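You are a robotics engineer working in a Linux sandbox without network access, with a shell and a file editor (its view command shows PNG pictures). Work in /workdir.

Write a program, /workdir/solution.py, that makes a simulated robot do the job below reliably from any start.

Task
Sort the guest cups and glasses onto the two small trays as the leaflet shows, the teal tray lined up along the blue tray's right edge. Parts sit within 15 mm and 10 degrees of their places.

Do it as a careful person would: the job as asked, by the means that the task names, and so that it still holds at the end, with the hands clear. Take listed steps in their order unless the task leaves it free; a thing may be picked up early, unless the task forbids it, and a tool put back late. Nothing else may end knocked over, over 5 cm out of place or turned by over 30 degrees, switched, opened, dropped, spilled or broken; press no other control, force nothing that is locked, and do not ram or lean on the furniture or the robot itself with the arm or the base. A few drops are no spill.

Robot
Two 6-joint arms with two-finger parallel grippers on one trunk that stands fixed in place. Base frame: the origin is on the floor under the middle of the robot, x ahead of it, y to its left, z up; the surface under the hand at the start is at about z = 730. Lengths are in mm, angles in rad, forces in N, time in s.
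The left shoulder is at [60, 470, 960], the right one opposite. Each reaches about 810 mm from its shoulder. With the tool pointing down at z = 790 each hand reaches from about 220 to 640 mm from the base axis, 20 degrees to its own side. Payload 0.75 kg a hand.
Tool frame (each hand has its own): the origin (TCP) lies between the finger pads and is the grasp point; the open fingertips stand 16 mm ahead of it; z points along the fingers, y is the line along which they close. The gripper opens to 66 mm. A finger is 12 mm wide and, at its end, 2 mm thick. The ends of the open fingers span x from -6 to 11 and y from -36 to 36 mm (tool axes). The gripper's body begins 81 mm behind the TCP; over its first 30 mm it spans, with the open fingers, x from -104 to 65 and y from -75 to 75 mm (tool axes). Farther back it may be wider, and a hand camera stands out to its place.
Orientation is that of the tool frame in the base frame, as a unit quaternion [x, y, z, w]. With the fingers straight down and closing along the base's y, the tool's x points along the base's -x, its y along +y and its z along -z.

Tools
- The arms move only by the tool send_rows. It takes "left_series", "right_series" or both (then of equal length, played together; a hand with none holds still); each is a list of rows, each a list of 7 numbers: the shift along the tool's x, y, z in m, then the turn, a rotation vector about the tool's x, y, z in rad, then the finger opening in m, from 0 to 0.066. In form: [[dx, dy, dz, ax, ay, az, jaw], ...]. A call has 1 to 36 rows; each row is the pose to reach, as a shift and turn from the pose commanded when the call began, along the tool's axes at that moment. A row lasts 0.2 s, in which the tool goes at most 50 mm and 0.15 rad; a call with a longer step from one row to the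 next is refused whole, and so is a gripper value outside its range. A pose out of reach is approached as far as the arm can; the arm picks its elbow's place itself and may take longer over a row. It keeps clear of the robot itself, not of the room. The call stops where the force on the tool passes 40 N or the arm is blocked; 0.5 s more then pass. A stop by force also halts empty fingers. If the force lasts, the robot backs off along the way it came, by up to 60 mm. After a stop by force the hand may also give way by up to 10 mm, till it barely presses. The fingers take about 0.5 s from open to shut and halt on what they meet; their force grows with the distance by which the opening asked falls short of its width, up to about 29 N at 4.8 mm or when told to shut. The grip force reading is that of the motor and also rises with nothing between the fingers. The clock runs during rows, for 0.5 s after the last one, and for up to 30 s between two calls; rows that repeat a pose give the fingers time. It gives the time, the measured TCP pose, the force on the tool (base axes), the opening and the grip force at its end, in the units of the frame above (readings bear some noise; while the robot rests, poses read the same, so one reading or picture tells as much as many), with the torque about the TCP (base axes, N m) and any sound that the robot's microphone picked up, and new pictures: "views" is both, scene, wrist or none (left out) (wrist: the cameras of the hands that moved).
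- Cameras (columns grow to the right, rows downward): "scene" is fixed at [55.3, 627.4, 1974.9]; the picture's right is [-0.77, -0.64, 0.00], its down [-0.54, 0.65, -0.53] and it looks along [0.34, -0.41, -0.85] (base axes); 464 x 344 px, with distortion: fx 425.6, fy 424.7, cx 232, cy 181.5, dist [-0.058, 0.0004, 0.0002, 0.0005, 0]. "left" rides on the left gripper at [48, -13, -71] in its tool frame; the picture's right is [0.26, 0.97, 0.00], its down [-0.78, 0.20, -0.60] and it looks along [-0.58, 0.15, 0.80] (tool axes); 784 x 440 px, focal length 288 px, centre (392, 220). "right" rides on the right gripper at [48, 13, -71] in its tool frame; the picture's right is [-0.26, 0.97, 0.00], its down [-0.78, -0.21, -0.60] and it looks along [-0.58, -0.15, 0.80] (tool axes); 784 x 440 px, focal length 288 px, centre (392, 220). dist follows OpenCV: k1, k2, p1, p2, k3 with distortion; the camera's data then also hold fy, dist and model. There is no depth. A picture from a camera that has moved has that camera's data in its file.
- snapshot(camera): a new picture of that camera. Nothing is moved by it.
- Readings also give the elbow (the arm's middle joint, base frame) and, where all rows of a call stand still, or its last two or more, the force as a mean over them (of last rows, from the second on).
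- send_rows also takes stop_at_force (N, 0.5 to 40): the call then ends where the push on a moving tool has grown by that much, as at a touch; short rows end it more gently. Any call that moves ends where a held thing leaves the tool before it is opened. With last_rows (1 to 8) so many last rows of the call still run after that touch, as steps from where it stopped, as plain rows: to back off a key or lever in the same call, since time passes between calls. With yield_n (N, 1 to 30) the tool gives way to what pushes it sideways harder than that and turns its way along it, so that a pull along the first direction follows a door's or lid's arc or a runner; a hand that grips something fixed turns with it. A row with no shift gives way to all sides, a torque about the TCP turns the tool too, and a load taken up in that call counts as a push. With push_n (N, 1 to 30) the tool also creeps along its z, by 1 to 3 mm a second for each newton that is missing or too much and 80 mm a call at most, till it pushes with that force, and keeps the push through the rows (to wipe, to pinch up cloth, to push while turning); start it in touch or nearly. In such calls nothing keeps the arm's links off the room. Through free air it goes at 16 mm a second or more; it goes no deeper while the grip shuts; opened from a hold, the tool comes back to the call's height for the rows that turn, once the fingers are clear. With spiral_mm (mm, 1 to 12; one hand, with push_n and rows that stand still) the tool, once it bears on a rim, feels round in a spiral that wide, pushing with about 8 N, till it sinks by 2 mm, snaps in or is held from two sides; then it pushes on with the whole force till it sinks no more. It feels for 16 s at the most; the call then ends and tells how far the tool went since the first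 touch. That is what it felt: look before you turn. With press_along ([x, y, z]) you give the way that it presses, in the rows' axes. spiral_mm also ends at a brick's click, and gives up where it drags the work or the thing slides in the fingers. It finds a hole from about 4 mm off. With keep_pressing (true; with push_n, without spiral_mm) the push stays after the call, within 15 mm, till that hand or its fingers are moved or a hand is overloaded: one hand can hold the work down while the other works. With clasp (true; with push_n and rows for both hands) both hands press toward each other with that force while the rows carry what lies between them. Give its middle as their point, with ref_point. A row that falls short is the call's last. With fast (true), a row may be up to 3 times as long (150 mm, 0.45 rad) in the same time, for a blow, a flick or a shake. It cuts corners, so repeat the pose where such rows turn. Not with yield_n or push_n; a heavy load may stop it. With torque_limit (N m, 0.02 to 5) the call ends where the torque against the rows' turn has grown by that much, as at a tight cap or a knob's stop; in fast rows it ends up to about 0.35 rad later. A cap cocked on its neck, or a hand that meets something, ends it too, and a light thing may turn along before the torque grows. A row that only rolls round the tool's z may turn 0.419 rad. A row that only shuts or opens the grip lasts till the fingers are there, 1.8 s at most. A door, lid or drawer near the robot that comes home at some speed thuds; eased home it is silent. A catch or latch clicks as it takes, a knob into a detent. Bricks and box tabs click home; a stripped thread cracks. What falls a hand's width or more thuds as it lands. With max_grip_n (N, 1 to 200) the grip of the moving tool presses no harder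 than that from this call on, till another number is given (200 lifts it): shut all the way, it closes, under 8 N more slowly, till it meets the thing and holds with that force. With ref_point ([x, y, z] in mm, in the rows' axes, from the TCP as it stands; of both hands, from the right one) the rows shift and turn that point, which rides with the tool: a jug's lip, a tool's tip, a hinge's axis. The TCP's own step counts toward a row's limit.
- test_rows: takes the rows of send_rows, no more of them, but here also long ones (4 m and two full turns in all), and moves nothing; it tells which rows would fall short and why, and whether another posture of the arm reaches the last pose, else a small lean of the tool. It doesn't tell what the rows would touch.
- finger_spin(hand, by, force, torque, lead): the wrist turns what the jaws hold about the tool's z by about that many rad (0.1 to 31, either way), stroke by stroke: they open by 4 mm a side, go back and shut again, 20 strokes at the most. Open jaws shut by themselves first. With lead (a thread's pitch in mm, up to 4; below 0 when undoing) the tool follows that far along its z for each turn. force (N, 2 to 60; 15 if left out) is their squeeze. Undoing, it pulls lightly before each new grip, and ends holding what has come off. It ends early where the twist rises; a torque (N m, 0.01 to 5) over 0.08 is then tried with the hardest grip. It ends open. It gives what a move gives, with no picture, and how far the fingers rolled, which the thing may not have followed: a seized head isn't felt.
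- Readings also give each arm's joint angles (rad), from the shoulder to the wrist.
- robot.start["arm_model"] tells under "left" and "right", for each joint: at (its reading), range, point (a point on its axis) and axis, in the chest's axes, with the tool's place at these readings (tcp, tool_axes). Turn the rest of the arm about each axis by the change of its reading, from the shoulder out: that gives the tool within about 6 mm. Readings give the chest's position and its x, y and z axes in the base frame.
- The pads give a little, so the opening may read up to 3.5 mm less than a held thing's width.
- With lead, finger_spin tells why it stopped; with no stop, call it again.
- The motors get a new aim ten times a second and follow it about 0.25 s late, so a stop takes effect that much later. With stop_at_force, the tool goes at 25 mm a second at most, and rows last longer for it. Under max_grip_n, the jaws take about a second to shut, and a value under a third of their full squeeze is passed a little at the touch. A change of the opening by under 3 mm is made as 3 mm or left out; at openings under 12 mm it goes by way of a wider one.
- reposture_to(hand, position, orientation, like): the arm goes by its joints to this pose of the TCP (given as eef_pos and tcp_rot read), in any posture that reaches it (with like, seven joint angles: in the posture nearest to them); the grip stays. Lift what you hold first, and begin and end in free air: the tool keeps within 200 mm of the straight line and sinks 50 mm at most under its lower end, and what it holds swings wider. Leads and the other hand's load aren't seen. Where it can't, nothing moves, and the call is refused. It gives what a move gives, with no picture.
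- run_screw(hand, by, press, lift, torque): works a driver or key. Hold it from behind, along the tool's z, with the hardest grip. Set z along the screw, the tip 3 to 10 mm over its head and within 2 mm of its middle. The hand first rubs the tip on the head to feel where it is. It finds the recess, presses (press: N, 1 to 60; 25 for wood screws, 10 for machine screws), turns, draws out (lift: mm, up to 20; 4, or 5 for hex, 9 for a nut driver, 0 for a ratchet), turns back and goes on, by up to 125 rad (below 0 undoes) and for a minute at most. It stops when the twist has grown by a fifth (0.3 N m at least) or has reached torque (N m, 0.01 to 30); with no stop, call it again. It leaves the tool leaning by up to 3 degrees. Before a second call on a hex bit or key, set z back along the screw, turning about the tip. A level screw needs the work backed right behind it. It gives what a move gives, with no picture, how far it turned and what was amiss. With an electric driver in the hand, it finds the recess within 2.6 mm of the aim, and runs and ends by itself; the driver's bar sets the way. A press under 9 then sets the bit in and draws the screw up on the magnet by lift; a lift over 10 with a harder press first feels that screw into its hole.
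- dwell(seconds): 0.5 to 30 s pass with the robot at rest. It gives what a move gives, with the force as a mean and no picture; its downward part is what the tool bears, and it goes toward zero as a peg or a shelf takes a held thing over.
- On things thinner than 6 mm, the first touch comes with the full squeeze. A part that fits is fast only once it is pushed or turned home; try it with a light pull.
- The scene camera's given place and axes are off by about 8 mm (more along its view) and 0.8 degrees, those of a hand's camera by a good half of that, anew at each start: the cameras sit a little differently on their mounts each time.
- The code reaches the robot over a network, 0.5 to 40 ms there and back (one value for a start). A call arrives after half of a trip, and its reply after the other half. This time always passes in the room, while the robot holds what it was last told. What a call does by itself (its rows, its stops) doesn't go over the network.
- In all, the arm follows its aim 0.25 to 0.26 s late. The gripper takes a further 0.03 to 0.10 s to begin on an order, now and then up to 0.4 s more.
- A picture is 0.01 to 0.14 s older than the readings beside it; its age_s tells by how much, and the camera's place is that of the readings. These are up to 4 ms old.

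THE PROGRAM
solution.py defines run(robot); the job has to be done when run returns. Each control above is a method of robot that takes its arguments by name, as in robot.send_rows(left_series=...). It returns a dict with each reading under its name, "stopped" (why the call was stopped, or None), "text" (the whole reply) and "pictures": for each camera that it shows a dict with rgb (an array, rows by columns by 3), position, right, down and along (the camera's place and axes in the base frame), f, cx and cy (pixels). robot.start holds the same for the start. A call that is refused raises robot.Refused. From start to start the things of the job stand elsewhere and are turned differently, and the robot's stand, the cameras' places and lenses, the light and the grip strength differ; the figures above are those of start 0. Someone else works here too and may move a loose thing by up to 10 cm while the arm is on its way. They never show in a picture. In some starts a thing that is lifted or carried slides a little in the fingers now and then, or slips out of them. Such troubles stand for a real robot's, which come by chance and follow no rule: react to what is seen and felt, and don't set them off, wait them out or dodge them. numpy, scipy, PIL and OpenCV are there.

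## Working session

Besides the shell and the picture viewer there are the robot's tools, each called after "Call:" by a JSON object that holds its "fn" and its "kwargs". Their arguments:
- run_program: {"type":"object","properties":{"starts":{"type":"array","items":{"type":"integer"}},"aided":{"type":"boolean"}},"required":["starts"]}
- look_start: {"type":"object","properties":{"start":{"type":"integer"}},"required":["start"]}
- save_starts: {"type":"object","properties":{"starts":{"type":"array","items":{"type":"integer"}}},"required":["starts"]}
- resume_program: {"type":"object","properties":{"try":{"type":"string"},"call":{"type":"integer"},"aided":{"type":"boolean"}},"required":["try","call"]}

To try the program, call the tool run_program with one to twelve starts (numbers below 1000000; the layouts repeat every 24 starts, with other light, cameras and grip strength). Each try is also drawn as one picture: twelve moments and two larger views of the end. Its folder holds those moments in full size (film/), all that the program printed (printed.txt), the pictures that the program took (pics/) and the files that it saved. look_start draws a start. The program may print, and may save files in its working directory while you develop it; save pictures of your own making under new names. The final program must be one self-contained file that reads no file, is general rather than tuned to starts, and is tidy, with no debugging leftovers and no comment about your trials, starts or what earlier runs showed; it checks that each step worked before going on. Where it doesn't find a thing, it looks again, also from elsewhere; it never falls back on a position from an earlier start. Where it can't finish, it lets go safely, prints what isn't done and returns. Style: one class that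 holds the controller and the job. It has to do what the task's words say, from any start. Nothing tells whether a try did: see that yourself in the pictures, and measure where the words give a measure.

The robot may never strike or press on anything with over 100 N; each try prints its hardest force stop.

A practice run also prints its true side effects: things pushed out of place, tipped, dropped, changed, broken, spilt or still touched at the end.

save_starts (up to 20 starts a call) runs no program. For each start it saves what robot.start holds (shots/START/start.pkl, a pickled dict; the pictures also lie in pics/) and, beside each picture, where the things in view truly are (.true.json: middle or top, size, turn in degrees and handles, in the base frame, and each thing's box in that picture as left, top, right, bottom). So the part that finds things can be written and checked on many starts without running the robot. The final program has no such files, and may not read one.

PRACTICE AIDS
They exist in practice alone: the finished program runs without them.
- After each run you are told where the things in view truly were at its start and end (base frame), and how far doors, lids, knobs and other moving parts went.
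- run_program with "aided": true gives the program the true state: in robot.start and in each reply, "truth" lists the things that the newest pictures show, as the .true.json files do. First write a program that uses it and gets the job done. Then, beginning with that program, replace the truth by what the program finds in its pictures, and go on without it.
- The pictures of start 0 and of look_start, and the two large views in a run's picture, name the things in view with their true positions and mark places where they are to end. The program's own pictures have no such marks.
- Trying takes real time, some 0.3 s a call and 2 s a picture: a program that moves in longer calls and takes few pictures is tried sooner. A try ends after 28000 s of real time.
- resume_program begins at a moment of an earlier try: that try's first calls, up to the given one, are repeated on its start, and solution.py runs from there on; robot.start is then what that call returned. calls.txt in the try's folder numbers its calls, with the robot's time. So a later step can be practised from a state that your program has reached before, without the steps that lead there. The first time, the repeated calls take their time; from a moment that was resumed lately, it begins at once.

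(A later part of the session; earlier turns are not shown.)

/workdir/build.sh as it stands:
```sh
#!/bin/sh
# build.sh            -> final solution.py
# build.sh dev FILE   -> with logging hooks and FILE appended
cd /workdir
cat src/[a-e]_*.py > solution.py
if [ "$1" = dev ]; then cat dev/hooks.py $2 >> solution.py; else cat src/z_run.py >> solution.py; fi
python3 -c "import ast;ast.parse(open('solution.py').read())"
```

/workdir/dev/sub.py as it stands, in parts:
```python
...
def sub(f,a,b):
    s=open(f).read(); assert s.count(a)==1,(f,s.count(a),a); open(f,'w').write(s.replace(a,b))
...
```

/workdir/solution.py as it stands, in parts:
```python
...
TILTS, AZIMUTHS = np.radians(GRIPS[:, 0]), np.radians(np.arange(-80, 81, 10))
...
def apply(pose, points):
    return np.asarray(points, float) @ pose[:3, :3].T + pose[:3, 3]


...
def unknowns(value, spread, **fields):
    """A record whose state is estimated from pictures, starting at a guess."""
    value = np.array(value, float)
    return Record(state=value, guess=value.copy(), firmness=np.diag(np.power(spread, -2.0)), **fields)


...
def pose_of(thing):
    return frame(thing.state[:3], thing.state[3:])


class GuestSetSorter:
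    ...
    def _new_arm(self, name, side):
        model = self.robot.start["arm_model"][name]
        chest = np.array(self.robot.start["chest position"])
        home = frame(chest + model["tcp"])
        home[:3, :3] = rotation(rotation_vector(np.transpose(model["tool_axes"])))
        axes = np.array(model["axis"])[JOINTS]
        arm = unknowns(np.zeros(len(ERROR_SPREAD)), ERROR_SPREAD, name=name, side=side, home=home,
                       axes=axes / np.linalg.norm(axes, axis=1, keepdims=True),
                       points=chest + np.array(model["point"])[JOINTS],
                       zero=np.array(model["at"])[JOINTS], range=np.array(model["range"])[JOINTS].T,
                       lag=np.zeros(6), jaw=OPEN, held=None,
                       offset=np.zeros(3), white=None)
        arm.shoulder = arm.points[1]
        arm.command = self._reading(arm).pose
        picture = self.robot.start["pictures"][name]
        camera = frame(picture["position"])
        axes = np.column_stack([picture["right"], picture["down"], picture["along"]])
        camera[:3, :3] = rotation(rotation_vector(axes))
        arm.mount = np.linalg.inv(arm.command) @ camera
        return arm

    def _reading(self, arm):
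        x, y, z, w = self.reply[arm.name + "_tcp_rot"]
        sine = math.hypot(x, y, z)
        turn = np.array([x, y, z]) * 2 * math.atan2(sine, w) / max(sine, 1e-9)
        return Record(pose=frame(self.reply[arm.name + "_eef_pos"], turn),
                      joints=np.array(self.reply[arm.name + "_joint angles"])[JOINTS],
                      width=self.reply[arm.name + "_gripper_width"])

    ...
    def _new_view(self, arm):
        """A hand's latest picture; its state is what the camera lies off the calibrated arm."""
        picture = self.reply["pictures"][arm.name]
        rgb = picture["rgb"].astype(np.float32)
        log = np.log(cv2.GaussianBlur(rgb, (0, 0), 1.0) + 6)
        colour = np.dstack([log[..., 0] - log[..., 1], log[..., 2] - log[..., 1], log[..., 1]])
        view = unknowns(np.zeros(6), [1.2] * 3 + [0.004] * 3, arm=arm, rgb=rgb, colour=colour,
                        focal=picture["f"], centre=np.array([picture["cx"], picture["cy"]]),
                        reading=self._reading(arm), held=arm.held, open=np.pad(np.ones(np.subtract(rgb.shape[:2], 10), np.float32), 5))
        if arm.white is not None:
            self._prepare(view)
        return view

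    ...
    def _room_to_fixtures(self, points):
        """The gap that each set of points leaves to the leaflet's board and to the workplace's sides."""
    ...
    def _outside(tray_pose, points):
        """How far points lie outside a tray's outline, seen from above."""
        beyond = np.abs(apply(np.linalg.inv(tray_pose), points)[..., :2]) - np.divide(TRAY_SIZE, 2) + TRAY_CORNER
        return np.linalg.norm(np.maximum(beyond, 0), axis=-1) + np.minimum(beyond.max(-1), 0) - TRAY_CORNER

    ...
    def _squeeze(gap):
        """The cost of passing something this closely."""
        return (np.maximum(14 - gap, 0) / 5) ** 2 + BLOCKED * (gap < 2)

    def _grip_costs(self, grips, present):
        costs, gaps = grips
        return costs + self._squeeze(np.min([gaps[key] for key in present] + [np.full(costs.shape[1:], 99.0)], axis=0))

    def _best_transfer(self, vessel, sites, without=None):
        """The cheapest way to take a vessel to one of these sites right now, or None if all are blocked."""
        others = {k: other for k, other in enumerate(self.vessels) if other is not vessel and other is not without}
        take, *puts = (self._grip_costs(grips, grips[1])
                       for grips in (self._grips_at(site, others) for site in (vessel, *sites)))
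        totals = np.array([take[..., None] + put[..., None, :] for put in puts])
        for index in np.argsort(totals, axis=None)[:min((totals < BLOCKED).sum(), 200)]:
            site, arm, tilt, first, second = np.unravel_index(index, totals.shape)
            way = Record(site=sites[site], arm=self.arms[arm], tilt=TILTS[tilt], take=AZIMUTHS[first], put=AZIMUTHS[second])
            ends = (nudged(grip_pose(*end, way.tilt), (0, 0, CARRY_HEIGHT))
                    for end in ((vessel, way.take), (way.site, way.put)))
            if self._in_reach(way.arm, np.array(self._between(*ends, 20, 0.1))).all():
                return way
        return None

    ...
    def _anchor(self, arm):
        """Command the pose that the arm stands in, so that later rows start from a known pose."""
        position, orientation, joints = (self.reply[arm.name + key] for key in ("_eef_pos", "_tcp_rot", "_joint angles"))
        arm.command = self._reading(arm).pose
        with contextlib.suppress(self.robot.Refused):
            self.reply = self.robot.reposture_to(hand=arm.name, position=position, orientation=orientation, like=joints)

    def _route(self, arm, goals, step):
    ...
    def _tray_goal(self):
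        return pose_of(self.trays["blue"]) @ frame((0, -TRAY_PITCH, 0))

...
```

```bash
cd /workdir && cat src/e_job.py src/z_run.py
```

```text
    # ---------------------------------------------------------------- keeping track

    def _survey(self):
        """Look over the whole table, and again from elsewhere if a vessel is not accounted for."""
        known, old_trays, views = self.vessels, self.trays, []
        for arm in self.arms:
            arm.jaw, arm.offset = OPEN, np.zeros(3)
        for shift in ((0, 0, 0, 0, 0), (-35, 30, 15, 20, 6)):
            views += self._tour(np.add(SURVEY, shift))
            for arm in self.arms:
                if arm.white is None:
                    self._calibrate_camera(arm, [view for view in views if view.arm is arm])
            self.vessels = []
            self.trays = {name: self._find_tray(views, name) for name in TRAY_HUES}
            trays = list(self.trays.values())
            self._adjust(views, trays, (45, 30, 16, 8, 4, 3), views + self.arms)
            expected = [self._expect(vessel, old_trays) for vessel in known]
            self._find_vessels(views, expected)
            self._name_colours(views, expected)
            trays_found = min(self._support(views, tray)[0] for tray in trays) > LEAST_SUPPORT
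            if trays_found and len(self.vessels) == len(PLAN):
                break
        if not trays_found:
            self.vessels, self.trays = known, old_trays
            raise LookupError("the two trays were not found")
        if self.board is None:
            self.board = self._find_board(views)
            self._adjust(views, [self.board], (20, 10, 5, 3))
            self.half_width = max(abs(thing.state[1]) for thing in trays + self.vessels) + 90
        for thing in trays + self.vessels:
            self._remember(thing, thing.state[:3], thing.state[5], 1.0)

    def _expect(self, vessel, old_trays):
        """A new record of a known vessel, moved along with any tray that it stood on."""
        spot = vessel.state[:3]
        for name, tray in old_trays.items():
            if self._outside(pose_of(tray), vessel.state[:3]) < 0:
                spot = apply(pose_of(self.trays[name]) @ np.linalg.inv(pose_of(tray)), vessel.state[:3])
        return self._new_vessel(vessel.kind, spot, vessel.colour)

    @staticmethod
    def _remember(thing, position, yaw, spread):
        """Take this as a thing's place from now on, known to within the spread."""
        vars(thing).update(vars(standing(position, yaw, spread, spread / 200 if thing.kind == "tray" else 1e-5)))

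    def _observe(self, views, needed, reaches=(10, 5, 3)):
        """Bring the known places in line with new pictures.

        Raises LookupError if a thing does not show where it was; for the needed ones a doubt is enough."""
        things = [thing for thing in [*self.trays.values(), *self.vessels]
                  if not any(thing is arm.held for arm in self.arms) and self._support(views, thing)[1] > 0.1]
        self._adjust(views, things, reaches, views)
        for thing in things:
            support, seen = self._support(views, thing)
            if (LEAST_SUPPORT - support) * min(seen, 1) > (0.03 if any(thing is other for other in needed) else 0.1):
                raise LookupError(f"the {thing.colour} {NAMES[thing.kind]} is not where it was")

    def _look(self, arm, goals, needed, step=FAST):
        """Move and look: at what the hand holds, at the things around, and so at where the hand is."""
        self._move(arm, *goals, step=step, views="wrist")
        view = self._new_view(arm)
        if arm.held:
            self._check_hold(view)
        self._observe([view], needed)
        arm.offset = view.state[:3] + np.cross(view.state[3:], self._tool(arm)[:3, 3] - view.pose[:3, 3])

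    def _check_hold(self, view):
        """Measure how far the held vessel has slid down in the fingers, and hide it in the view."""
        vessel, shape = view.arm.held, view.arm.held.shape
        pose = self._true_pose(view.arm, view.reading, view.arm.state) @ vessel.in_hand
        fits = []
        for slid in range(-3, 25, 3):
            spread = np.multiply((1, 1, 2, 0.015, 0.015, 1e-3), 1 + abs(slid) / 15)
            fit = unknowns((*apply(pose, (0, 0, -slid)), *np.cross((0, 0, 1), pose[:3, 2])), spread,
                           kind=vessel.kind, shape=shape)
            self._adjust([view], [fit], (6, 3))
            edges = self._edges(view, fit, 3)
            fits.append(((edges.hits / edges.count if edges else 0) - 0.1 * bool(slid) - abs(slid) / 150, fit))
        score, fit = max(fits, key=lambda pair: pair[0])
        if score > 0.38:
            vessel.in_hand = vessel.in_hand @ frame((0, 0, (np.linalg.inv(pose) @ pose_of(fit))[2, 3]))
        self._hide(view, [apply(vessel.in_hand, np.vstack([ring(shape.foot + 2, -2, 16),
                                                           ring(shape.radius + 2, shape.height + 2, 16)]))])

    # ---------------------------------------------------------------- the vessels

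    def _take_turn(self, arm):
        for other in self.arms:
            if other is not arm:
                self._rest(other)

    def _pick(self, arm, vessel, azimuth, tilt):
        """Take a vessel by its rim and lift it a little. Returns whether the hold is fit to carry it."""
        def above(height):
            return nudged(grip_pose(vessel, azimuth, tilt), (0, 0, height))

        arm.jaw = vessel.shape.opening
        self._look(arm, self._way_to(arm, approach(vessel, azimuth, tilt)[0]), [vessel])
        self._look(arm, [approach(vessel, azimuth, tilt)[1], above(HOVER)], [vessel], step=15)
        self._settle(arm, above(HOVER))
        self._move(arm, above(0), step=SLOW)
        self._settle(arm, above(0), (3.5, 2.5, 3.5))
        width = self._grip(arm, 0, max_grip_n=GRIP_FORCE)
        if not -10 < width - 2 * vessel.shape.radius < 2:
            raise LookupError(f"the fingers did not close on the {vessel.colour} {NAMES[vessel.kind]}")
        vessel.taken_at = self._tool(arm)
        vessel.in_hand = np.linalg.inv(vessel.taken_at) @ pose_of(vessel)
        vessel.in_hand[1, 3] = 0
        arm.held = vessel
        self._look(arm, [nudged(vessel.taken_at, (0, 0, 25))], [], step=SLOW)
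        return vessel.state[2] - (vessel.taken_at @ vessel.in_hand)[2, 3] < LONGEST_SLIDE

    def _put(self, arm, site, azimuth, tilt):
        """Set the held vessel down on a site, and see that it stands there."""
        vessel = arm.held

        def above(height):
            """The tool's pose with the vessel upright, this high over the site."""
            pose = tool_pose((0, 0, 0), azimuth, tilt)
            pose = nudged(pose, 0, np.cross((pose @ vessel.in_hand)[:3, 2], (0, 0, 1)))
            spot = self._site(site.tray, site.spot, vessel.kind).state
            return nudged(pose, spot + (0, 0, height) - (pose @ vessel.in_hand)[:3, 3])

        needed = [site.tray] if site.tray else []
        self._look(arm, self._way_to(arm, above(10))[:-1], needed, step=20)
        self._look(arm, [above(10)], needed, step=12)
        self._settle(arm, above(10), (3.5, 3.0, 3.5))
        self._move(arm, above(-1), step=4, free=False)
        foot = (self._tool(arm) @ vessel.in_hand)[:3, 3]
        arm.held = None
        self._grip(arm, vessel.shape.opening)
        self._remember(vessel, (*foot[:2], site.state[2]), 0, 2.0)
        self._move(arm, nudged(self._tool(arm), (0, 0, HOVER)), step=SLOW)
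        self._look(arm, approach(vessel, azimuth, tilt)[::-1], [vessel])
        self._remember(vessel, vessel.state[:3], 0, 1.0)

    def _transfer(self, vessel, sites):
        """Take a vessel to the handiest of these sites, or set it back if it slides as it is lifted.

        Returns False if there is no room for that."""
        way = self._best_transfer(vessel, sites)
        if not way:
            return False
        self._take_turn(way.arm)
        try:
            if self._pick(way.arm, vessel, way.take, way.tilt):
                self._put(way.arm, way.site, way.put, way.tilt)
            else:
                self._put(way.arm, self._site(None, vessel.state[:3], vessel.kind), way.take, way.tilt)
        except RuntimeError:
            self.mishaps.append((vessel.state[:2], way.tilt))
            raise
        return True

    def _table_sites(self, vessel, keep_clear=()):
        return [self._site(None, spot, vessel.kind) for spot in self._free_spots(keep_clear)[:60:6]]

    def _make_room(self, vessel, place):
        """Set aside a neighbour that keeps the hand from a vessel or from its place."""
        sites = self._table_sites(vessel)
        end, sites = (place, [place]) if self._best_transfer(vessel, sites) else (vessel, sites)
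        for other in sorted(self.vessels, key=lambda other: math.dist(other.state[:2], end.state[:2]))[:7]:
            if (other is not vessel and self._best_transfer(vessel, sites, without=other)
                    and self._transfer(other, self._table_sites(other))):
                return True
        return False

    # ---------------------------------------------------------------- the trays

    def _tray_goal(self):
        return pose_of(self.trays["blue"]) @ frame((0, -TRAY_PITCH, 0))

    def _tray_misfit(self):
        """How far the teal tray's worst corner is from its place."""
        corners = rounded_box(TRAY_SIZE, TRAY_CORNER, 0)
        return np.linalg.norm(apply(pose_of(self.trays["teal"]), corners) - apply(self._tray_goal(), corners), axis=1).max()

    def _tray_path(self):
        """Poses that take the teal tray to its place without brushing the blue one."""
        start, goal = pose_of(self.trays["teal"]), self._tray_goal()
        outline = rounded_box(TRAY_SIZE, TRAY_CORNER, 0)
        for aside in (0, 10, 20, 35, 50, 70):
            via = goal @ frame((0, -aside, 0))
            path = [start, *self._between(start, via, 5, 0.02), *self._between(via, goal, 5, 0.02)]
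            gaps = [self._outside(pose_of(self.trays["blue"]), apply(pose, outline)).min() for pose in path]
            if min(gaps) > min(gaps[0], gaps[-1]) - 1.5:
                break
        return path

    @staticmethod
    def _pinches():
        """The tool's poses, in a tray's frame, with the fingers round one of its walls; the handiest first."""
        ahead, aside = np.divide(TRAY_SIZE, 2) - 5.5
        steps = (0, -30, 30, -60, 60, -80, 80)
        walls = [[(-ahead, along, math.pi / 2) for along in steps], [(ahead, along, math.pi / 2) for along in steps],
                 [(along, -aside, 0) for along in steps], [(along, aside, 0) for along in steps]]
        return [tool_pose((x, y, TRAY_FLOOR + 19), azimuth, 0) for wall in walls for x, y, azimuth in wall]

    def _best_slide(self, arm, aboard):
        """The pinch with most room that takes the teal tray farthest, and the vessel that it passes closest."""
        hand, path, slides = self._hand_points(PINCH_OPENING), np.array(self._tray_path()), []
        for pinch in self._pinches():
            poses = path @ pinch
            points = np.array([apply(pose, hand) for pose in poses])
            tips = points[:, points[0, :, 2] < TABLE_Z + TRAY_LIP + 5]
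            free = (self._in_reach(arm, poses) & self._in_reach(arm, frame((0, 0, 130)) @ poses)
                    & (self._outside(pose_of(self.trays["blue"]), tips).min(1) > 2) & (self._room_to_fixtures(points) > 5))
            length = np.argmin([*free, False])
            if length >= min(len(path), 10):
                gaps = [self._room_to(vessel, points[0]) if any(vessel is other for other in aboard) else
                        min(self._room_to(vessel, points[:length]).min(),
                            *(self._outside(pose, vessel.state[:3]) - vessel.shape.radius for pose in path[:length]))
                        for vessel in self.vessels]
                slides.append(Record(pinch=pinch, path=path[:length], gap=min(gaps), nearest=self.vessels[np.argmin(gaps)]))
        if not slides:
            raise RuntimeError("the teal tray is out of reach")
        return max(slides, key=lambda slide: (min(slide.gap, 7), len(slide.path)))

    def _line_up(self):
        """Pinch a wall of the teal tray and slide it toward its place, or first clear its way."""
        arm, teal = self.arms[1], self.trays["teal"]
        aboard = [vessel for vessel in self.vessels if self._outside(pose_of(teal), vessel.state[:3]) < 0]
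        slide = self._best_slide(arm, aboard)
        if slide.gap < 5:
            path = self._tray_path()
            sites = self._table_sites(slide.nearest, path + [pose @ frame((-50, 0, 0)) for pose in path])
            if not self._transfer(slide.nearest, sites):
                raise RuntimeError(f"the {slide.nearest.colour} {NAMES[slide.nearest.kind]} is in the teal tray's way")
            return
        self._take_turn(arm)
        arm.jaw, pinch = PINCH_OPENING, slide.pinch
        self._look(arm, self._way_to(arm, nudged(pose_of(teal) @ pinch, (0, 0, 130))), [teal])
        self._look(arm, [nudged(pose_of(teal) @ pinch, (0, 0, 35))], [teal], step=15)
        self._move(arm, pose_of(teal) @ pinch, step=SLOW)
        self._settle(arm, pose_of(teal) @ pinch, (4.0, 3.0, 1.5))
        if not 5 < self._grip(arm, 0, max_grip_n=200) < 18:
            raise LookupError("the fingers did not close on the teal tray's wall")
        pinch = pinch @ frame((np.linalg.inv(pose_of(teal) @ pinch) @ self._tool(arm))[:3, 3] * (1, 0, 1))
        self._move(arm, *slide.path[1:] @ pinch, step=SLOW, free=False)
        self._settle(arm, slide.path[-1] @ pinch, (1.5, 1.5, 3.0))
        self._grip(arm, PINCH_OPENING)
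        self._move(arm, nudged(self._tool(arm), (0, 0, 130)), step=12)
        moved = slide.path[-1] @ np.linalg.inv(pose_of(teal))
        for thing in [teal, *aboard]:
            self._remember(thing, apply(moved, thing.state[:3]), thing.state[5] + rotation_vector(moved)[2], 8.0)
        arm.jaw = OPEN
        self._observe(self._tour(TRAY_STATIONS), self.trays.values(), (20, 10, 5, 3))
        for thing in [teal, *aboard]:
            self._remember(thing, thing.state[:3], thing.state[5], 1.0)

    # ---------------------------------------------------------------- the job

    def _let_go(self, arm):
        """Put back what the fingers still hold, and take the hand clear.

        The fingers part only a little until they are up, since their tips may be inside a rim."""
        vessel = arm.held
        with contextlib.suppress(RuntimeError):
            if vessel and self._grip(arm, 0) > vessel.shape.foot:
                home = nudged(vessel.taken_at, vessel.state[:3] - (vessel.taken_at @ vessel.in_hand)[:3, 3])
                self._move(arm, *self._way_to(arm, nudged(home, (0, 0, 10))), step=15)
                self._move(arm, home, step=4, free=False)
        arm.held = None
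        with contextlib.suppress(RuntimeError):
            if arm.jaw == 0:
                self._grip(arm, np.clip(self._reading(arm).width + 15, 15, OPEN))
            if self._tool(arm)[2, 3] < TABLE_Z + 140:
                self._move(arm, nudged(self._tool(arm), (0, 0, TABLE_Z + 150 - self._tool(arm)[2, 3])), step=12)
                self._anchor(arm)
            self._rest(arm)

    def _next_step(self):
        """Do the next thing that the job needs. Returns False when there is none."""
        loaded = any(place.vessel and place.tray.colour == "teal" for place in self._places())
        if self._tray_misfit() > (12 if loaded or self.slides > 3 else 8):
            self.slides += 1
            self._line_up()
            return True
        steps = self._order()
        for vessel, place, stopover in steps:
            if self._transfer(vessel, [self._site(None, stopover.spot, vessel.kind) if stopover else place]):
                return True
        return any(self._make_room(vessel, place) for vessel, place, _ in steps)

    def _report(self):
        """Print what, by the last look, is not done."""
        if not self.trays:
            print("Not done: the trays were not found, and nothing was sorted.")
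            return
        undone = [f"no {place.colour} {NAMES[place.kind]} stands at ({place.spot[0]}, {place.spot[1]}) "
                  f"on the {place.tray.colour} tray" for place in self._places(JOB_TOLERANCE) if not place.vessel]
        if self._tray_misfit() > JOB_TOLERANCE:
            undone.append("the teal tray is not lined up with the blue one")
        print("Not done: " + "; ".join(undone) + "." if undone else "Done: all stands as the leaflet shows.")

    def sort(self):
        """Survey and work in turns, until a survey leaves nothing to do."""
        for arm in self.arms:
            self._anchor(arm)
        for _ in range(ROUNDS):
            try:
                self._survey()
                steps = 0
                while steps < 2 * len(PLAN) and self._next_step():
                    steps += 1
                if not steps:
                    break
            except (LookupError, RuntimeError) as trouble:
                print(f"Looking again: {trouble}")
            finally:
                for arm in self.arms:
                    self._let_go(arm)
        self._report()


def run(robot):
    GuestSetSorter(robot).sort()
```

```bash
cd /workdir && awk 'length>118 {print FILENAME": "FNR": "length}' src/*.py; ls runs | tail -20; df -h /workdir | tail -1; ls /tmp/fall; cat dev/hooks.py
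```

```text
src/b_see.py: 11: 135
src/b_see.py: 366: 119
src/c_plan.py: 114: 119
src/c_plan.py: 124: 124
src/d_move.py: 13: 121
src/d_move.py: 16: 120
src/e_job.py: 177: 124
src/e_job.py: 208: 123
src/e_job.py: 215: 124
src/e_job.py: 229: 119
017_start152
018_start153
018_start154
018_start155
018_start156
018_start157
018_start158
018_start159
018_start160
018_start161
018_start162
018_start163
018_start164
019_start165
020_start166
020_start167
020_start168
020_start169
020_start170
020_start171
/dev/vda        252G   23G   60G  28% /
124.pkl
141.pkl
162.pkl
165.pkl
167.pkl
169.pkl
170.pkl
171.pkl
39.pkl


import pickle, sys, time, traceback
np.set_printoptions(suppress=True, linewidth=200)
def log(*a):
    with open('out.txt', 'a') as f: print(*a, file=f)
def nm(t): return (t.colour or '?')[:4] + t.kind[0].upper() + ('y' if t.kind == 'tray' else '')
RESUME = None
class Recorder:
    def __init__(s, robot):
        s.r = robot; s.start = robot.start; s.Refused = robot.Refused; s.n = 0
        s.old = []
        if RESUME:
            with open('/workdir/runs/%s/log.pkl' % RESUME[0], 'rb') as f: s.old = [pickle.load(f) for _ in range(RESUME[1]+1)]
            s.start = s.old.pop(0)
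        s.f = open('log.pkl', 'wb'); pickle.dump(dict(s.start), s.f)
    def __getattr__(s, name):
        def call(**kw):
            rep = s.old.pop(0) if s.old else getattr(s.r, name)(**kw); s.n += 1
            if name == 'send_rows': s.last = ' '.join(l for l in rep['text'].split('\n') if not l.startswith(('left_', 'right_', 't:', 'chest', 'left joints', 'right joints')))
            if 'sound' in rep['text'] or 'heard' in rep['text']: log('  #%d SOUND' % s.n, s.last[:300])
            pickle.dump(dict(rep, call=name, args=kw), s.f); s.f.flush()
            return rep
        return call
class Logged(GuestSetSorter):
    def _play(self, routes, free=True, **kw):
        sag = [r.arm.lag.copy() for r in routes]; q0 = [self._reading(r.arm).joints for r in routes]
        try: super()._play(routes, free, **kw)
        except RuntimeError as e:
            log('  #%d STOP' % self.robot.n, e, '|', self.robot.last[:300]); raise
        with open('lag.txt', 'a') as f:
            for r, s, q in zip(routes, sag, q0):
                if free: print(self.robot.n, r.arm.side, int(bool(r.arm.held)), *np.r_[q, r.joints, self._reading(r.arm).joints, s, r.push].round(4), file=f)
    def _move(self, arm, *goals, **kw):
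        super()._move(arm, *goals, **kw)
        T = self._tool(arm); g = goals[-1]
        log('  #%d t%.0f %s' % (self.robot.n, self.reply['t'], arm.name[0]), g[:3, 3].round().astype(int), 'err', (T[:3, 3]-g[:3, 3]).round(1), np.degrees(rotation_vector(T@np.linalg.inv(g))).round(1),
            'F', np.round(self.reply[arm.name+'_force']).astype(int), 'w', self._reading(arm).width)
    def _grip(self, arm, opening, **kw):
        self.before_grip = self._tool(arm); w = super()._grip(arm, opening, **kw)
        log('  #%d grip' % self.robot.n, opening, '->', w, self.reply[arm.name+'_grasp_force'], self._tool(arm)[:3, 3].round(1))
        return w
    def _observe(self, views, needed, *a):
        things = [t for t in [*self.trays.values(), *self.vessels] if not any(t is arm.held for arm in self.arms)]; old = [t.state.copy() for t in things]
        try: super()._observe(views, needed, *a)
        finally:
            o = []
            for t, p in zip(things, old):
                su, se = self._support(views, t); d = np.linalg.norm(t.state[:2]-p[:2])
                if any(t is n for n in needed) or se > .25 and (su < .4 or d > 2.5): o.append('%s%s %.2f/%.2f d%.1f' % ('*'*any(t is n for n in needed), nm(t), su, se, d))
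            log('     see', views[0].state[:3].round(1), np.degrees(views[0].state[3:]).round(1), ' '.join(o))
    def _check_hold(self, view):
        v = view.arm.held; old = v.in_hand.copy(); op = view.open.copy()
        super()._check_hold(view)
        P = self._true_pose(view.arm, view.reading, view.arm.state) @ v.in_hand
        f = unknowns((*P[:3, 3], *np.cross((0, 0, 1), P[:3, 2])), (1, 1, 1, .015, .015, 1e-3), kind=v.kind, shape=v.shape)
        op, view.open = view.open, op; self._adjust([view], [f], (6, 3)); e = self._edges(view, f, 3); su = (e.hits/e.count, e.share) if e else (0, 0); view.open = op
        top = lambda P: apply(P, (0, 0, v.shape.height))
        log('     hold %.2f/%.2f' % su, 'rim', top(v.in_hand).round(1), 'd', (top(v.in_hand)-top(old)).round(1), 'dturn', np.degrees(np.cross(old[:3, 2], v.in_hand[:3, 2])).round(1))
    def _survey(self):
        t0 = time.process_time()
        try: super()._survey()
        finally:
            log('SURVEY #%d' % self.robot.n, len(self.vessels), '%.0fs' % (time.process_time()-t0), [(t.state[[0, 1, 5]]*[1, 1, 57.3]).round(1).tolist() for t in [*self.trays.values(), self.board] if t])
            log('   ', ' '.join('%s(%d,%d)%.2f' % (nm(v), *v.state[:2], getattr(v, 'rating', 0)) for v in self.vessels))
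    def _pick(self, arm, v, az, tilt):
        log('PICK #%d' % self.robot.n, nm(v), v.state[:2].round(1), arm.name, 'az %.0f tilt %.0f' % (np.degrees(az), np.degrees(tilt))); ok = super()._pick(arm, v, az, tilt)
        if not ok: log('PRINT regrip')
        return ok
    def _put(self, arm, site, az, tilt):
        v = arm.held; log('PUT #%d' % self.robot.n, site.state[:2].round(1), 'az %.0f' % np.degrees(az)); super()._put(arm, site, az, tilt)
        log('PLACED', nm(v), (v.state[:2]-self._site(site.tray, site.spot, v.kind).state[:2]).round(1))
    def _line_up(self):
        log('TRAY #%d misfit %.1f' % (self.robot.n, self._tray_misfit())); super()._line_up(); P = np.linalg.inv(pose_of(self.trays['teal'])); H = P@getattr(self, 'before_grip', P); G = P@self._tray_goal(); log('TRAYDONE misfit %.1f' % self._tray_misfit(), 'hold', H[:3, 3].round(1), 'goal', G[:2, 3].round(1), np.degrees(G[1, 0]).round(1))
    def _let_go(self, arm):
        if sys.exc_info()[1] is not None: log('TROUBLE', sys.exc_info()[1])
        super()._let_go(arm)
def run(robot):
    import builtins
    global print
    t0 = time.time()
    def print(*a, **k):
        if 'file' not in k: log('PRINT', *a)
        builtins.print(*a, **k)
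    s = Logged(Recorder(robot))
    try: s.sort()
    except Exception: log(traceback.format_exc()); raise
    G = np.linalg.inv(s._tray_goal())@pose_of(s.trays['teal'])
    errs = [min([math.dist(v.state[:2], p.state[:2]) for v in s.vessels if s._suits(v, p)]+[999]) for p in s._places()]
    log('END real %.0f s, t %.0f, n %d' % (time.time()-t0, s.reply['t'], s.robot.n), 'tray', G[:2, 3].round(1), '%.1f' % np.degrees(G[1, 0]), 'errs', np.sort(errs)[::-1][:4].round(1))
def warm(robot, old):
    """dev: a sorter calibrated from an earlier log, going on live from robot.start"""
    global RESUME
    RESUME = (old, 11); r = Recorder(robot); s = Logged(r)
    for arm in s.arms: s._anchor(arm)
    s._survey(); s.reply = robot.start
    for arm in s.arms: arm.lag[:] = 0; s._anchor(arm)
    return s
```

```bash
cd /workdir && cat dev/f2.py dev/f3.py dev/y2.py dev/sub.py dev/tools.py dev/rep.sh dev/ev.py
```

```text
"""cache of surveys with fallen vessels -> /tmp/fall/NAME.pkl (sorter state + views)"""
import sys,os,re; sys.path.insert(0,'/workdir/dev'); sys.path.insert(0,'/workdir')
from tools import *
import solution as S, time
Record=S.Record
np.set_printoptions(suppress=True,linewidth=200)
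class Off(S.GuestSetSorter):
    def _tour(s,st):
        vs=[]
        for r in s.feed.pop(0):
            s.reply=r; vs+=[s._new_view(a) for a in s.arms]
        s.views+=vs; return vs
def load(run,end):
    L=replies(run); s=Off(Record(start=L[0])); s.views=[]; s.feed=[L[3:12]]; s._survey()
    s.views=[]; s.feed=[L[end-17:end-8],L[end-8:end+1]]; s._survey()
    return s
CASES={'167':('020_start167',71),'169':('020_start169',73),'170':('020_start170',74),'171':('020_start171',72),'141':('017_start141',295),'162':('018_start162',292),'124':('016_start124',None),'39':('011_start39',None),'165':('019_start165',None)}
def cached(k):
    s=Off.__new__(Off); s.__dict__=pickle.load(open(f'/tmp/fall/{k}.pkl','rb')); return s
if __name__=='__main__':
    os.makedirs('/tmp/fall',exist_ok=True)
    for k in sys.argv[1:]:
        run,end=CASES[k]
        end=[int(re.search(r'#(\d+)',l)[1]) for l in open(f'/workdir/runs/{run}/out.txt') if l.startswith('SURVEY')][-1]
        s=load(run,end); s.robot=None; s.reply={k:v for k,v in s.reply.items() if k!='pictures'}
        pickle.dump(s.__dict__,open(f'/tmp/fall/{k}.pkl','wb')); print(k,end,len(s.vessels),len(s.views))
from f2 import *
# crops of fallen things in the best views
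T={'167':[('cup',442,384),('cup',480,-378),('dimpled',436,-321),('tall',644,505)],'169':[('cup',444,346),('cup',744,329),('tall',540,-555),('dimpled',524,393)],
'170':[('cup',594,385),('cup',715,322),('tall',563,489),('dimpled',766,-462)],'171':[('cup',438,379),('cup',704,568),('tall',545,-361)],
'141':[('tall',621,458),('dimpled',493,399),('dimpled',502,291)],'162':[('tall',335,-85)],'124':[('tall',690,-404)],'165':[('cup',329,233),('dimpled',310,150)]}
if __name__=='__main__':
  ims=[]
  for k in ('170','141','162'):
    s=cached(k)
    for kind,x,y in T[k][2*(k=='170'):]:
        P=np.array([x,y,755.]); vs=[v for v in s.views if s._unhidden(v,P+S.ring(25,0,8)).all()]
        vs.sort(key=lambda v:-s._worth(v,P)-.01*v.focal/s._project(v,P)[1]); print(k,kind,len(vs),[round(float(s._worth(v,P)),2) for v in vs])
        for v in vs[:7]:
            c,d=s._project(v,P); z=200/(130*v.focal/d); M=np.float32([[z,0,100-z*c[0]],[0,z,100-z*c[1]]])
            ims.append(cv2.warpAffine(v.rgb[...,::-1],M,(200,200),flags=cv2.INTER_CUBIC))
        ims+=[0*ims[0]]*(-len(ims)%7)
  cv2.imwrite('/workdir/v/a.png',grid(ims,7))
def topple(s, kinds, rng):
    rad = math.radians
    for kind in kinds:
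        vs = [v for v in s.vessels if v.kind == kind and s._best_transfer(v, s._table_sites(v))]
        v = vs[rng.integers(len(vs))]
        way = s._best_transfer(v, s._table_sites(v)); A = way.arm
        s._take_turn(A); s._pick(A, v, way.take, way.tilt)
        up = nudged(s._tool(A), (0, 0, 65)); s._move(A, up, step=15)
        for _ in range(50):
            a = rng.uniform(0, 6.28); g = nudged(up, 0, rng.uniform(.55, .9)*np.array([math.cos(a), math.sin(a), 0]))
            if s._in_reach(A, g) and s._room_to_fixtures(apply(g, s._hand_points(OPEN))) > 10 and g[2, 2] < -.5: s._move(A, g, step=15); break
        log('DROP', nm(v), v.state[:2].round())
        A.held = None; s._grip(A, OPEN); s.vessels = [o for o in s.vessels if o is not v]
        s._move(A, nudged(s._tool(A), (0, 0, 60))); s._rest(A)
def run(robot):
    s = Logged(Recorder(robot))
    for arm in s.arms: s._anchor(arm)
    s._survey(); known = list(s.vessels)
    rng = np.random.default_rng(int(abs(robot.start['left_eef_pos'][0])*10))
    topple(s, ['cup', 'dimpled', 'tall', 'cup'], rng)
    s.vessels = known
    s._survey()
A,B,C,D,E=['/workdir/src/'+x for x in ('a_head.py','b_see.py','c_plan.py','d_move.py','e_job.py')]
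def sub(f,a,b):
    s=open(f).read(); assert s.count(a)==1,(f,s.count(a),a); open(f,'w').write(s.replace(a,b))
def block(f,a,b,new):
    s=open(f).read(); i=s.index(a); j=s.index(b,i+1) if b else len(s); open(f,'w').write(s[:i]+new+s[j:])
import pickle, json, cv2, math, numpy as np
from scipy.spatial.transform import Rotation as Rot
DIM={'guest cup':(28,72),'tall guest glass':(23.5,100),'dimpled guest glass':(26.5,56)}
def truth(start):
    T={}
    for c in ('scene','left','right'):
        for t in json.load(open(f'/workdir/shots/{start%24}/pics/000_{c}.true.json'))['things']:
            T[(t['name'],tuple(t['centre']))]=t
    return list(T.values())
def campose(p): return np.array(p['position'],float), np.column_stack([p['right'],p['down'],p['along']])
def proj(p,P,pose=None):
    c,R=pose or campose(p)
    q=(np.asarray(P,float)-c)@R
    z=np.maximum(q[...,2],1e-3); x=q[...,0]/z; y=q[...,1]/z
    if 'dist' in p:
        k1,k2,p1,p2,k3=p['dist']; r2=x*x+y*y; g=1+k1*r2+k2*r2*r2+k3*r2**3
        x,y=x*g+2*p1*x*y+p2*(r2+2*x*x), y*g+p1*(r2+2*y*y)+2*p2*x*y
    return np.stack([p['f']*x+p['cx'],p.get('fy',p['f'])*y+p['cy']],-1),q[...,2]
def circle(x,y,z,r,n=48):
    a=np.arange(n)*2*np.pi/n
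    return np.stack([x+r*np.cos(a),y+r*np.sin(a),np.full(n,z)],1)
def rrect(L,W,r,n=6,m=12):
    pts=[]
    cs=[(L/2-r,W/2-r),(-L/2+r,W/2-r),(-L/2+r,-W/2+r),(L/2-r,-W/2+r)]
    for k,(cx,cy) in enumerate(cs):
        a=np.linspace(k*np.pi/2,(k+1)*np.pi/2,n)
        arc=np.stack([cx+r*np.cos(a),cy+r*np.sin(a)],1); pts+=list(arc)
        nx=np.array(cs[(k+1)%4])+r*np.array([np.cos(a[-1]),np.sin(a[-1])])
        pts+=list(arc[-1]+(nx-arc[-1])*np.linspace(0,1,m+2)[1:-1,None])
    return np.array(pts)
def tray_pts(x,y,yaw,z=748,L=255,W=235,r=22):
    q=rrect(L,W,r); c,s=math.cos(yaw),math.sin(yaw)
    return np.stack([x+c*q[:,0]-s*q[:,1],y+s*q[:,0]+c*q[:,1],np.full(len(q),z)],1)
def draw(im,p,P,pose=None,col=(255,0,255),sc=1):
    uv,z=proj(p,P,pose)
    for a,zz in zip(uv,z):
        if zz>10 and abs(a).max()<3000: cv2.circle(im,(int(round(((a[0]+.5)*sc-.5)*16)),int(round(((a[1]+.5)*sc-.5)*16))),12,col,-1,cv2.LINE_AA,4)
def overlay(p,T,pose=None,sc=1):
    im=np.ascontiguousarray(cv2.resize(p['rgb'][...,::-1],None,fx=sc,fy=sc,interpolation=cv2.INTER_CUBIC))
    for t in T:
        x,y,z=t['centre']
        if 'tray' in t['name']: draw(im,p,tray_pts(x,y,math.radians(t['yaw']+90)),pose,sc=sc)
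        else: r,h=DIM[t['name']]; draw(im,p,circle(x,y,z+h/2,r,24),pose,sc=sc)
    return im
def grid(ims,n):
    ims=list(ims)
    while len(ims)%n: ims.append(np.zeros_like(ims[0]))
    return np.vstack([np.hstack(ims[i:i+n]) for i in range(0,len(ims),n)])
def replies(run):
    out=[]
    with open(f'/workdir/runs/{run}/log.pkl','rb') as f:
        while True:
            try: out.append(pickle.load(f))
            except EOFError: return out
def sheet(run,ids,n=2,sc=1.0,name='v/a.png'):
    L=replies(run) if isinstance(run,str) else run; ims=[]
    for i in ids:
        for k,p in (L[i].get('pictures') or {}).items():
            if k=='scene': continue
            im=np.ascontiguousarray(cv2.resize(p['rgb'][...,::-1],None,fx=sc,fy=sc,interpolation=cv2.INTER_AREA)); cv2.putText(im,f'{i}{k[0]}',(5,20),0,.7,(0,0,255),2); ims.append(im)
    cv2.imwrite('/workdir/'+name,grid(ims,n))
#!/bin/sh
# rep.sh NNN : compact report of a batch
cd /workdir
for d in runs/$1_*; do echo "== $d"; grep -E "^SURVEY|^TRAYDONE|^PRINT|STOP|SOUND|^END|Traceback|Error" $d/out.txt | sed -E 's/^(SURVEY #[0-9]+ [0-9]+ [0-9]+s).*/\1/' | cut -c1-230 | tr '\n' ';'; echo
python3 - $d <<'P'
import sys,re,numpy as np
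for l in open(sys.argv[1]+'/out.txt'):
    m=re.match(r'PICK (#\d+ \w+).*tilt (\S+)',l)
    if m: who=m[1]+' t'+m[2]
    if l.strip().startswith('hold'):
        n=[float(x) for x in re.findall(r'-?\d+\.?\d*',l)]
        if np.linalg.norm(n[5:8])>4: print('   slide',who,n[:2],n[5:])
    if l.startswith('PLACED'):
        n=[float(x) for x in re.findall(r'-?\d+\.?\d*',l)]
        if np.linalg.norm(n)>6: print('   off',who,n)
P
done
"""events of a batch: slides, looks again (with what the next survey found changed)"""
import re,glob,sys,numpy as np
num=lambda l:[float(x) for x in re.findall(r'-?\d+\.?\d*',l)]
for d in sorted(glob.glob('/workdir/runs/%s_*'%sys.argv[1])):
    o=[];n=0;L=open(d+'/out.txt').read().split('\n');phase=''
    for i,l in enumerate(L):
        m=re.match(r'PICK (#\d+) (\w+).*tilt (\S+)',l)
        if m: n+=1; who='%d:%s t%s'%(n,m[2],m[3]); k=0; phase='pick'
        if l.startswith('PUT'): phase='put'
        if l.startswith('TRAY '): who='tray'; phase=''
        m=re.match(r'\s+#(\d+)',l)
        if m: call=m[1]
        if l.strip().startswith('hold'):
            k+=1; x=num(l)
            if np.linalg.norm(x[5:8])>3.5: o.append('slide %s #%s look%d s%.2f %s'%(who,call,k,x[0],np.round(x[5:8:2]).astype(int).tolist()))
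        if l.startswith('PLACED') and np.linalg.norm(num(l))>6: o.append('off %s %s'%(who,num(l)))
        if l.startswith('PRINT') and 'Done' not in l:
            see=[x for x in L[max(i-4,0):i] if ' see ' in x]
            o.append('[#%s %s %s: %s | %s]'%(call,who,phase,l.replace('PRINT ','').replace('Looking again: ','').replace(' is not where it was','?')[:60],see[-1].split('] ')[-1][:90] if see and 'not where' in l else ''))
        if l.startswith('END'): o.append('END '+l.split('tray')[1])
    print(d.split('/')[-1],'\n    '.join(o))
```

```bash
cd /workdir && cat > /tmp/t.py <<'EOF'
import sys; sys.path.insert(0,'/workdir/dev')
from sub import *
sub(B,'''        view = unknowns(np.zeros(6), [1.2] * 3 + [0.004] * 3, arm=arm, rgb=rgb, colour=colour,
                        focal=picture["f"], centre=np.array([picture["cx"], picture["cy"]]),
                        reading=self._reading(arm), held=arm.held, open=np.pad(np.ones(np.subtract(rgb.shape[:2], 10), np.float32), 5))
''','''        inside_border = np.pad(np.ones(np.subtract(rgb.shape[:2], 10), np.float32), 5)
        view = unknowns(np.zeros(6), [1.2] * 3 + [0.004] * 3, arm=arm, rgb=rgb, colour=colour,
                        focal=picture["f"], centre=np.array([picture["cx"], picture["cy"]]),
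                        reading=self._reading(arm), held=arm.held, open=inside_border)
''')
sub(C,'''        return costs + self._squeeze(np.min([gaps[key] for key in present] + [np.full(costs.shape[1:], 99.0)], axis=0))
''','''        unhindered = np.full(costs.shape[1:], np.inf)
        return costs + self._squeeze(np.min([unhindered, *(gaps[key] for key in present)], axis=0))
''')
sub(C,'''            way = Record(site=sites[site], arm=self.arms[arm], tilt=TILTS[tilt], take=AZIMUTHS[first], put=AZIMUTHS[second])
''','''            way = Record(site=sites[site], arm=self.arms[arm], tilt=TILTS[tilt],
                         take=AZIMUTHS[first], put=AZIMUTHS[second])
''')
sub(D,'''        position, orientation, joints = (self.reply[arm.name + key] for key in ("_eef_pos", "_tcp_rot", "_joint angles"))
        arm.command = self._reading(arm).pose
        with contextlib.suppress(self.robot.Refused):
            self.reply = self.robot.reposture_to(hand=arm.name, position=position, orientation=orientation, like=joints)
''','''        arm.command = self._reading(arm).pose
        with contextlib.suppress(self.robot.Refused):
            self.reply = self.robot.reposture_to(hand=arm.name, position=self.reply[arm.name + "_eef_pos"],
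                                                 orientation=self.reply[arm.name + "_tcp_rot"],
                                                 like=self.reply[arm.name + "_joint angles"])
''')
sub(E,'''        return np.linalg.norm(apply(pose_of(self.trays["teal"]), corners) - apply(self._tray_goal(), corners), axis=1).max()
''','''        misses = apply(pose_of(self.trays["teal"]), corners) - apply(self._tray_goal(), corners)
        return np.linalg.norm(misses, axis=1).max()
''')
sub(E,'''                    & (self._outside(pose_of(self.trays["blue"]), tips).min(1) > 2) & (self._room_to_fixtures(points) > 5))
''','''                    & (self._outside(pose_of(self.trays["blue"]), tips).min(1) > 2)
                    & (self._room_to_fixtures(points) > 5))
''')
sub(E,'''                slides.append(Record(pinch=pinch, path=path[:length], gap=min(gaps), nearest=self.vessels[np.argmin(gaps)]))
''','''                nearest = self.vessels[np.argmin(gaps)]
                slides.append(Record(pinch=pinch, path=path[:length], gap=min(gaps), nearest=nearest))
''')
EOF
python3 /tmp/t.py && awk 'length>119 {print FILENAME": "FNR": "length}' src/*.py; ./build.sh dev && rm -rf dev/src_ctx6a && cp -r src dev/src_ctx6a && tail -3 solution.py
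```

```text
    s._survey(); s.reply = robot.start
    for arm in s.arms: arm.lag[:] = 0; s._anchor(arm)
    return s
```

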